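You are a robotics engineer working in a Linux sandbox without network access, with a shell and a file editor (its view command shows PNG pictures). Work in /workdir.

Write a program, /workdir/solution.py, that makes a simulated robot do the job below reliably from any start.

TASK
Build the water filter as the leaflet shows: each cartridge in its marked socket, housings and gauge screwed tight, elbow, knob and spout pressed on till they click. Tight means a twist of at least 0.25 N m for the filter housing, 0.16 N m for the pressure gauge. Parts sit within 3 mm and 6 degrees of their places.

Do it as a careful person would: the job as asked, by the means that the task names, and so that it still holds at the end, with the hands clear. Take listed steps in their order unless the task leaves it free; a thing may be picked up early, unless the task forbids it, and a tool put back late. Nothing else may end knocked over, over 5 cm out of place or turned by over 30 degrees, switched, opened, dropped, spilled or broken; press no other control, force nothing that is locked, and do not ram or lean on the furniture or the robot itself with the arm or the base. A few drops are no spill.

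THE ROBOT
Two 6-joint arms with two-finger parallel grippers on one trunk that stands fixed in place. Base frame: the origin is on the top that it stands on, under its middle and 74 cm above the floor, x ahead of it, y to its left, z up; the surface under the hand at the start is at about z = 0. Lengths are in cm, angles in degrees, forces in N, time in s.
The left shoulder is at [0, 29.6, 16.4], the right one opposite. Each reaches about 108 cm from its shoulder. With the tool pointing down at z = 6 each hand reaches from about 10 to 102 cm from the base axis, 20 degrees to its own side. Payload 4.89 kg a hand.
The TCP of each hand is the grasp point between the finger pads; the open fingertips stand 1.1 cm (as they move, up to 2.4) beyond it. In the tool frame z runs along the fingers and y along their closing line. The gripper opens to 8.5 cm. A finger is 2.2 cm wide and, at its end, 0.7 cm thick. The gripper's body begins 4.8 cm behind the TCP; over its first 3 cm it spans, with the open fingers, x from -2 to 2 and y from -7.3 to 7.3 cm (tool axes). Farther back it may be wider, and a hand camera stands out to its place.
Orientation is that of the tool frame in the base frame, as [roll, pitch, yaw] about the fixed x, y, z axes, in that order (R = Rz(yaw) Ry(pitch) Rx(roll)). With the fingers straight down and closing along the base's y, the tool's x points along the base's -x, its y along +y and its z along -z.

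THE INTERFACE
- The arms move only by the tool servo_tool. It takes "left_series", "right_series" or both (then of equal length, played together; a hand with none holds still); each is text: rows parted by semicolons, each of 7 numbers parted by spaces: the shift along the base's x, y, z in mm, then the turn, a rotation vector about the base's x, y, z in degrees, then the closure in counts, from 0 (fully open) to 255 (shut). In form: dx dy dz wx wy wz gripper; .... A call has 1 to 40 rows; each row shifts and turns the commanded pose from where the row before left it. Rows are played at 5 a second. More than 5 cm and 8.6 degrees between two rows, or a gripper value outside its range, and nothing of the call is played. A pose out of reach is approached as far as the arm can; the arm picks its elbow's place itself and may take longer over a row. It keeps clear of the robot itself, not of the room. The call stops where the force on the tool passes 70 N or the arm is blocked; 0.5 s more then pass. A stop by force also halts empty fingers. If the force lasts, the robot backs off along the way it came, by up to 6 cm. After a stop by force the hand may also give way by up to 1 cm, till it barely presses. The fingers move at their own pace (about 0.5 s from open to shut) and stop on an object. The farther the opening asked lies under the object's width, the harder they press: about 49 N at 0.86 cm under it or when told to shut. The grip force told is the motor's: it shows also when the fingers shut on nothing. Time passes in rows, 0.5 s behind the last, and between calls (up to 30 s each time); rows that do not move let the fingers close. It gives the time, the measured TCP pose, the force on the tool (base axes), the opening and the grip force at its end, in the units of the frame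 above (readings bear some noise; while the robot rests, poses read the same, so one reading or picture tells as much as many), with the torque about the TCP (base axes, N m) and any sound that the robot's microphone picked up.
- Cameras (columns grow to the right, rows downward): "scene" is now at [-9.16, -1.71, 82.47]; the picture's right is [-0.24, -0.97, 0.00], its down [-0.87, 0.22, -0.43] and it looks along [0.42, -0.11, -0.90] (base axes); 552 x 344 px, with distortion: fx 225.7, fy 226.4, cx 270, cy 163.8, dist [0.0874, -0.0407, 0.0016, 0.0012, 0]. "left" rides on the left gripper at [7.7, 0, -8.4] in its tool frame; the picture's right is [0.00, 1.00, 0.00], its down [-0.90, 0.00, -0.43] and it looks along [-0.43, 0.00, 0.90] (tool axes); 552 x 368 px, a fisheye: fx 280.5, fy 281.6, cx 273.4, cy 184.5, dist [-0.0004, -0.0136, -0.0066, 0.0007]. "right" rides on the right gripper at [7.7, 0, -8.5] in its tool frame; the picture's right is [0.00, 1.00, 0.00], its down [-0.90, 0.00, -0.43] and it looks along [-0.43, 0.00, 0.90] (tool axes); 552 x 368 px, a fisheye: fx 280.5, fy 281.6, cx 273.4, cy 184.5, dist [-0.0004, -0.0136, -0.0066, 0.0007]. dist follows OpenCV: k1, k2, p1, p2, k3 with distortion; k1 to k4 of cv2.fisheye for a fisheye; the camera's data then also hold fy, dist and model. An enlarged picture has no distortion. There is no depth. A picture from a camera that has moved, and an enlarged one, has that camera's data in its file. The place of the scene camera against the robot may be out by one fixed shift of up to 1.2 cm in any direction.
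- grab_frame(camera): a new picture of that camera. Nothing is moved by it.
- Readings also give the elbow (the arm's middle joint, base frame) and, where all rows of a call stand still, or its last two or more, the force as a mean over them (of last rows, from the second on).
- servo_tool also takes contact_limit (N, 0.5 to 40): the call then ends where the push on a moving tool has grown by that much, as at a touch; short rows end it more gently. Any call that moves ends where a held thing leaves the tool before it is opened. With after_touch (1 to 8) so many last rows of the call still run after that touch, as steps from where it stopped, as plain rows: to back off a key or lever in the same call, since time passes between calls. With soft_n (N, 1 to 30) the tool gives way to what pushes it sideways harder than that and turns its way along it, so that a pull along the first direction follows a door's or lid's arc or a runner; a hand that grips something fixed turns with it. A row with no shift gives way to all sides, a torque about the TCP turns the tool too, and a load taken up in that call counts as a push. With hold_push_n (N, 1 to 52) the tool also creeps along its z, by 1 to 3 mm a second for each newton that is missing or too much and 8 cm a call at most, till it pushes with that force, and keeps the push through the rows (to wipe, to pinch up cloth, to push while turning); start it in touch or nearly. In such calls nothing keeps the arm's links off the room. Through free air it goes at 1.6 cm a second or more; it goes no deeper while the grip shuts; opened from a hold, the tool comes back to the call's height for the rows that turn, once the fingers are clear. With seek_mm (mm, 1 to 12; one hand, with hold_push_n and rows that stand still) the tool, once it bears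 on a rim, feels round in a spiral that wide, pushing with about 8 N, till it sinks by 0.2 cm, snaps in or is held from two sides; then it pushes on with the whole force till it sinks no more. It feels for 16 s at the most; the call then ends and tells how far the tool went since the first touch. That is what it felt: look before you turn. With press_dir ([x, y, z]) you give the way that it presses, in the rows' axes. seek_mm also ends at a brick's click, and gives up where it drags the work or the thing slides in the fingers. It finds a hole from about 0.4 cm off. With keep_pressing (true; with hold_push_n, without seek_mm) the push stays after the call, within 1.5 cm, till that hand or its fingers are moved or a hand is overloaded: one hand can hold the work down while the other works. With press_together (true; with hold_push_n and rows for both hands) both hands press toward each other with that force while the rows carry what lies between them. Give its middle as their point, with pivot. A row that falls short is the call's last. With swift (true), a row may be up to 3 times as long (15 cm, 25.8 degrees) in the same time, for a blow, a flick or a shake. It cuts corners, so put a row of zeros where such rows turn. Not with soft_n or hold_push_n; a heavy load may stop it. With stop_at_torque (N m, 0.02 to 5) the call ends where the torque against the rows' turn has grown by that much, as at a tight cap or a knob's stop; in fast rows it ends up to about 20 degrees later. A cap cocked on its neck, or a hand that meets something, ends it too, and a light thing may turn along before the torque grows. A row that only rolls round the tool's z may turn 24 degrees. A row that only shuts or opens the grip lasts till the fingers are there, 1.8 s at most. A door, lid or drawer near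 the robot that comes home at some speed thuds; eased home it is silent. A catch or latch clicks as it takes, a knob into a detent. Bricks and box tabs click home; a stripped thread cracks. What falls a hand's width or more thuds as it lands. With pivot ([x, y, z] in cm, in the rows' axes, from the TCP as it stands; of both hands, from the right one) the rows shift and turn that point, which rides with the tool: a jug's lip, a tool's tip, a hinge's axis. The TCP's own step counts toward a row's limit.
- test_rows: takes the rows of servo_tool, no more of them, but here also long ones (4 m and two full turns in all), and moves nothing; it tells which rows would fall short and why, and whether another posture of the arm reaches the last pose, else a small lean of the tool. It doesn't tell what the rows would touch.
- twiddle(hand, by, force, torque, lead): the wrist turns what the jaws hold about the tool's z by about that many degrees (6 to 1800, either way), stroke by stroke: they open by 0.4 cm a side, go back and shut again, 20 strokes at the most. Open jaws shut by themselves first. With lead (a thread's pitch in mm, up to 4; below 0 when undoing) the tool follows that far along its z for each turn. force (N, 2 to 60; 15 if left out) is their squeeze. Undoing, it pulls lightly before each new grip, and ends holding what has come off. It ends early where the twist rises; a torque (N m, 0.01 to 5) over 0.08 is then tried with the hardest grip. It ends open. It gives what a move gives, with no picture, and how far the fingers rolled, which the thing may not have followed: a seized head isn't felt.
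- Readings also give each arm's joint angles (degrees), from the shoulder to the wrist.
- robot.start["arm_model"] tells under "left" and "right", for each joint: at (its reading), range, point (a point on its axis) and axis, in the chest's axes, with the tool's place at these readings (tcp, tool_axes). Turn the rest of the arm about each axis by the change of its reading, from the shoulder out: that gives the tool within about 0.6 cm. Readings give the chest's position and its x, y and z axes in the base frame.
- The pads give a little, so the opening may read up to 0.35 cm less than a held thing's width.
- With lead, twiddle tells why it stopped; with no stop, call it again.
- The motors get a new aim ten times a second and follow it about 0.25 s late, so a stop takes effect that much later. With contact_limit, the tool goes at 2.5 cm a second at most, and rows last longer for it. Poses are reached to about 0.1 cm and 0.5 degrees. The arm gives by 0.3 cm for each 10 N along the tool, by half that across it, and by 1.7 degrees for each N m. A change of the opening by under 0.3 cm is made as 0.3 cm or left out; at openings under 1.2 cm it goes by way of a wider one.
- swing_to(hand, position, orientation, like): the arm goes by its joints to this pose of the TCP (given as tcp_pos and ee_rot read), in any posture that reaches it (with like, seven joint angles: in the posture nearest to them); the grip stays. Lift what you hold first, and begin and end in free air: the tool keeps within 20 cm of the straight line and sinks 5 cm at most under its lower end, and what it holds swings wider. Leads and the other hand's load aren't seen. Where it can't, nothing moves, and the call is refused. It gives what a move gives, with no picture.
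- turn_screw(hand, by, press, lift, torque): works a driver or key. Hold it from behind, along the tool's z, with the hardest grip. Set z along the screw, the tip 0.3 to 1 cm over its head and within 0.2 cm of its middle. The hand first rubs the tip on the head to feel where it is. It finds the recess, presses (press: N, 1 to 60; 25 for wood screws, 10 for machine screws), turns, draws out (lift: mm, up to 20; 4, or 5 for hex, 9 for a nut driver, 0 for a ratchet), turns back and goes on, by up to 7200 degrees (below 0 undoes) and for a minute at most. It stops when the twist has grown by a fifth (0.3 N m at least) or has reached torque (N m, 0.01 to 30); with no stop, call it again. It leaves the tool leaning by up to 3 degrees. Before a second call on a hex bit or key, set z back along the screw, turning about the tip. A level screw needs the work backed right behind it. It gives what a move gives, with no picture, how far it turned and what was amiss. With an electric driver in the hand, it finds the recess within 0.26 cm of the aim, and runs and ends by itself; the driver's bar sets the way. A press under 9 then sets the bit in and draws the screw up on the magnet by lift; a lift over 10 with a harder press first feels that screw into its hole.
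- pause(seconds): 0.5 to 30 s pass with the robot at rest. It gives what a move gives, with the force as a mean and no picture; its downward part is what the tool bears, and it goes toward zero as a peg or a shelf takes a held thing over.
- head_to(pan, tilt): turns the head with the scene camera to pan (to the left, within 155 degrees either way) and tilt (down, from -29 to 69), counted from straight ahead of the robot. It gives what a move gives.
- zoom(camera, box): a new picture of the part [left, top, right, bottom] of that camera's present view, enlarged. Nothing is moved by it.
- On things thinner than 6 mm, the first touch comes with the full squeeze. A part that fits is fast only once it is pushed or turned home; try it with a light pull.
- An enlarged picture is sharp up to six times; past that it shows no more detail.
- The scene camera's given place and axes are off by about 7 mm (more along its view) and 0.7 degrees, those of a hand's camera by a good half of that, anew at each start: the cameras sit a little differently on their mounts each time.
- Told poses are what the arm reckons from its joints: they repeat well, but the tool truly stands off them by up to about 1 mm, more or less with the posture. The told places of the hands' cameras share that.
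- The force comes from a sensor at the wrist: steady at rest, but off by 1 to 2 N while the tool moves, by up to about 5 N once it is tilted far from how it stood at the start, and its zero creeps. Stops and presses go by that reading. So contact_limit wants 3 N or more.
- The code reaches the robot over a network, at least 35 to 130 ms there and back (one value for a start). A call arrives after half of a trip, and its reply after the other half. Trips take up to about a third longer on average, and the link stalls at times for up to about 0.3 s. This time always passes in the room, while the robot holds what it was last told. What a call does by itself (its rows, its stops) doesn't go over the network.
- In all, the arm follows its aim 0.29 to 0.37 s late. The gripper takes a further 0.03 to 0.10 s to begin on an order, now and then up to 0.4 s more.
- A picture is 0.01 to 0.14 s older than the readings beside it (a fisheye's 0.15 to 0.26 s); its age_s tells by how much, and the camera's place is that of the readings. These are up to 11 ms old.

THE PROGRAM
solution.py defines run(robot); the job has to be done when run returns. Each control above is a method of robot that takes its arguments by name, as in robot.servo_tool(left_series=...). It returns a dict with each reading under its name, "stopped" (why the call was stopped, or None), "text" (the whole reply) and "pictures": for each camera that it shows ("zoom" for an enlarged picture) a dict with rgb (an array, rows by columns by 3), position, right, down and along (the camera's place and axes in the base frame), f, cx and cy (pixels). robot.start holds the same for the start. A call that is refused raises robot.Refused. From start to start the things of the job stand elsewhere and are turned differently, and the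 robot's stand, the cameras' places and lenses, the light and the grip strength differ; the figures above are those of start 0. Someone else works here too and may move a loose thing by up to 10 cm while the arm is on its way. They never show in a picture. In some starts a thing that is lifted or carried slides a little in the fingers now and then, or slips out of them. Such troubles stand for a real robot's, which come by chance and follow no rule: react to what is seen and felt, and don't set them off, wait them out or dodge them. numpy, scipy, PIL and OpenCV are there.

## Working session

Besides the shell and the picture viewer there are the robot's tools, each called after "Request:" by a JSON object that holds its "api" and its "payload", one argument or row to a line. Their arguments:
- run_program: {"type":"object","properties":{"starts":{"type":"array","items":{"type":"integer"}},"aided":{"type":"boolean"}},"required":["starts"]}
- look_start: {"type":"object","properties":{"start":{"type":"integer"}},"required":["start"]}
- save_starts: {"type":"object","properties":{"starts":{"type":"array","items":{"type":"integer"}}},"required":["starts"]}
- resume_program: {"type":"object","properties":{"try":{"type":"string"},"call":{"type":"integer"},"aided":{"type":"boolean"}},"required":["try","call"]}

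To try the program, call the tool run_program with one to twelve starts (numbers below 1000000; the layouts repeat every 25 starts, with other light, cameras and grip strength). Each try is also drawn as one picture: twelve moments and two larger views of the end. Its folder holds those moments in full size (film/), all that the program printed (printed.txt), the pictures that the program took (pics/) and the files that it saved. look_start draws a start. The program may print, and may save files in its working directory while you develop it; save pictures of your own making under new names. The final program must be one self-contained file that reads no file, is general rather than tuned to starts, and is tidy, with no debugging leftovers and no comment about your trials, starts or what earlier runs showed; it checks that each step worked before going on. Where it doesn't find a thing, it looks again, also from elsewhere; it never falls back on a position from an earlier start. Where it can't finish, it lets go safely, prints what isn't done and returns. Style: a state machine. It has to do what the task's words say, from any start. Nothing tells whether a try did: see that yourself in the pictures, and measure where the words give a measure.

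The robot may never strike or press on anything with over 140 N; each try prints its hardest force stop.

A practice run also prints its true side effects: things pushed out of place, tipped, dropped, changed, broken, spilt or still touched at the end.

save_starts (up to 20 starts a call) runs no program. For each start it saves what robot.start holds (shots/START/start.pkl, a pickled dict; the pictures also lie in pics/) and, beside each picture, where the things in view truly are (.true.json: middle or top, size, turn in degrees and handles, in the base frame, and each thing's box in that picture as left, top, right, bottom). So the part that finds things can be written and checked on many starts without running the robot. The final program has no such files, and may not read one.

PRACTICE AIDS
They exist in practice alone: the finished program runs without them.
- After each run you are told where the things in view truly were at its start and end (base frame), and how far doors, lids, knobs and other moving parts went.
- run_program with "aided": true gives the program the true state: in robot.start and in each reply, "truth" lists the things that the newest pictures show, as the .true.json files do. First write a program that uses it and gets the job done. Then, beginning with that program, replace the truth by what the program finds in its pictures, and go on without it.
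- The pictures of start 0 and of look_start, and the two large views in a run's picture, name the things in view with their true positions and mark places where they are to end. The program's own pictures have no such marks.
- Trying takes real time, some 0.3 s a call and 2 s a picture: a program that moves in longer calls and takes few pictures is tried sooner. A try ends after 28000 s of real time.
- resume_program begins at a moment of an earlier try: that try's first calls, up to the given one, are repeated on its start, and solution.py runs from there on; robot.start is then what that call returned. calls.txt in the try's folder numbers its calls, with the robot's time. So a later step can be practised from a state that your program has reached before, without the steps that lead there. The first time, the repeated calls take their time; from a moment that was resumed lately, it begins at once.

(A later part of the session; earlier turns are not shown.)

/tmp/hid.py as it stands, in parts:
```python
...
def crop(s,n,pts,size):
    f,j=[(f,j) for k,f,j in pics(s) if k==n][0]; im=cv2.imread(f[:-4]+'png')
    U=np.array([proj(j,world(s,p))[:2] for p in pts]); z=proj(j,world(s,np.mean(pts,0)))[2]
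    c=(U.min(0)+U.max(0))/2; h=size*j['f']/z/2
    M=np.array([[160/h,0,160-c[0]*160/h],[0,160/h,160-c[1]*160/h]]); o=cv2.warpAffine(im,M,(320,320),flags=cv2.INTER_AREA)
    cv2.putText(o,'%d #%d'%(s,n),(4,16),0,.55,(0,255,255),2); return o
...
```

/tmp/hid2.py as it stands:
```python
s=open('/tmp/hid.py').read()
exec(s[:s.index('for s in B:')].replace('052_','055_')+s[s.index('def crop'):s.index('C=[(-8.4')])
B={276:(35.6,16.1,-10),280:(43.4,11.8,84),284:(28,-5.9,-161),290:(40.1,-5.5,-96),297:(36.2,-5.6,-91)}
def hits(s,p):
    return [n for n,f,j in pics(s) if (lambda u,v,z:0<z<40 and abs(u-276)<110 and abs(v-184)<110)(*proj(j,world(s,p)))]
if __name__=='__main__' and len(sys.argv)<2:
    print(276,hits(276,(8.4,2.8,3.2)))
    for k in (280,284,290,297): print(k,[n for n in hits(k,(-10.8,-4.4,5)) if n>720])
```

```bash
cd /workdir && cat >> /tmp/hid2.py <<'EOF'
C=[(-8.4,2.8,3.5),(8.4,2.8,3.5)]; I=[(-10.8,-4.4,5.5)]
ims=[crop(276,466,C,26),crop(276,467,C,26),crop(280,844,I,9),crop(284,806,I,9),crop(290,788,I,9),crop(290,789,I,9),crop(297,911,I,9),crop(297,912,I,9)]
top=np.vstack([np.hstack(ims[k:k+4]) for k in (0,4)])
ends=[cv2.resize(cv2.imread(sorted(glob.glob('runs/055_start%d/film/*.png'%k))[-1]),(256,160),interpolation=cv2.INTER_AREA) for k in (276,278,280,282,284,286,288,290,296,297)]
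cv2.imwrite('/tmp/m.png',np.vstack([top,np.hstack(ends[:5]),np.hstack(ends[5:])]))
EOF
python /tmp/hid2.py x
```

```text
(no output)
```

View /tmp/m.png

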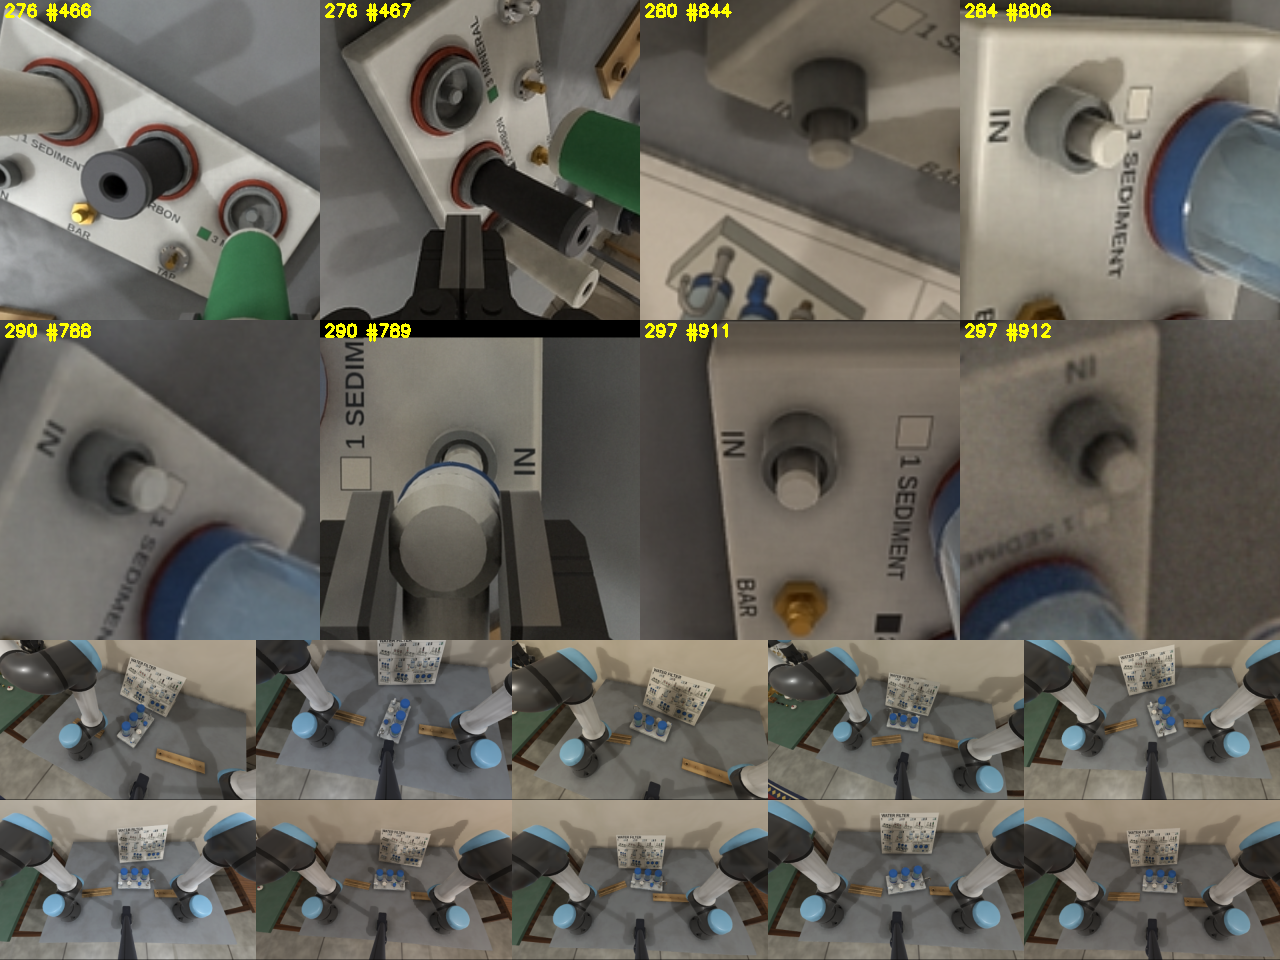

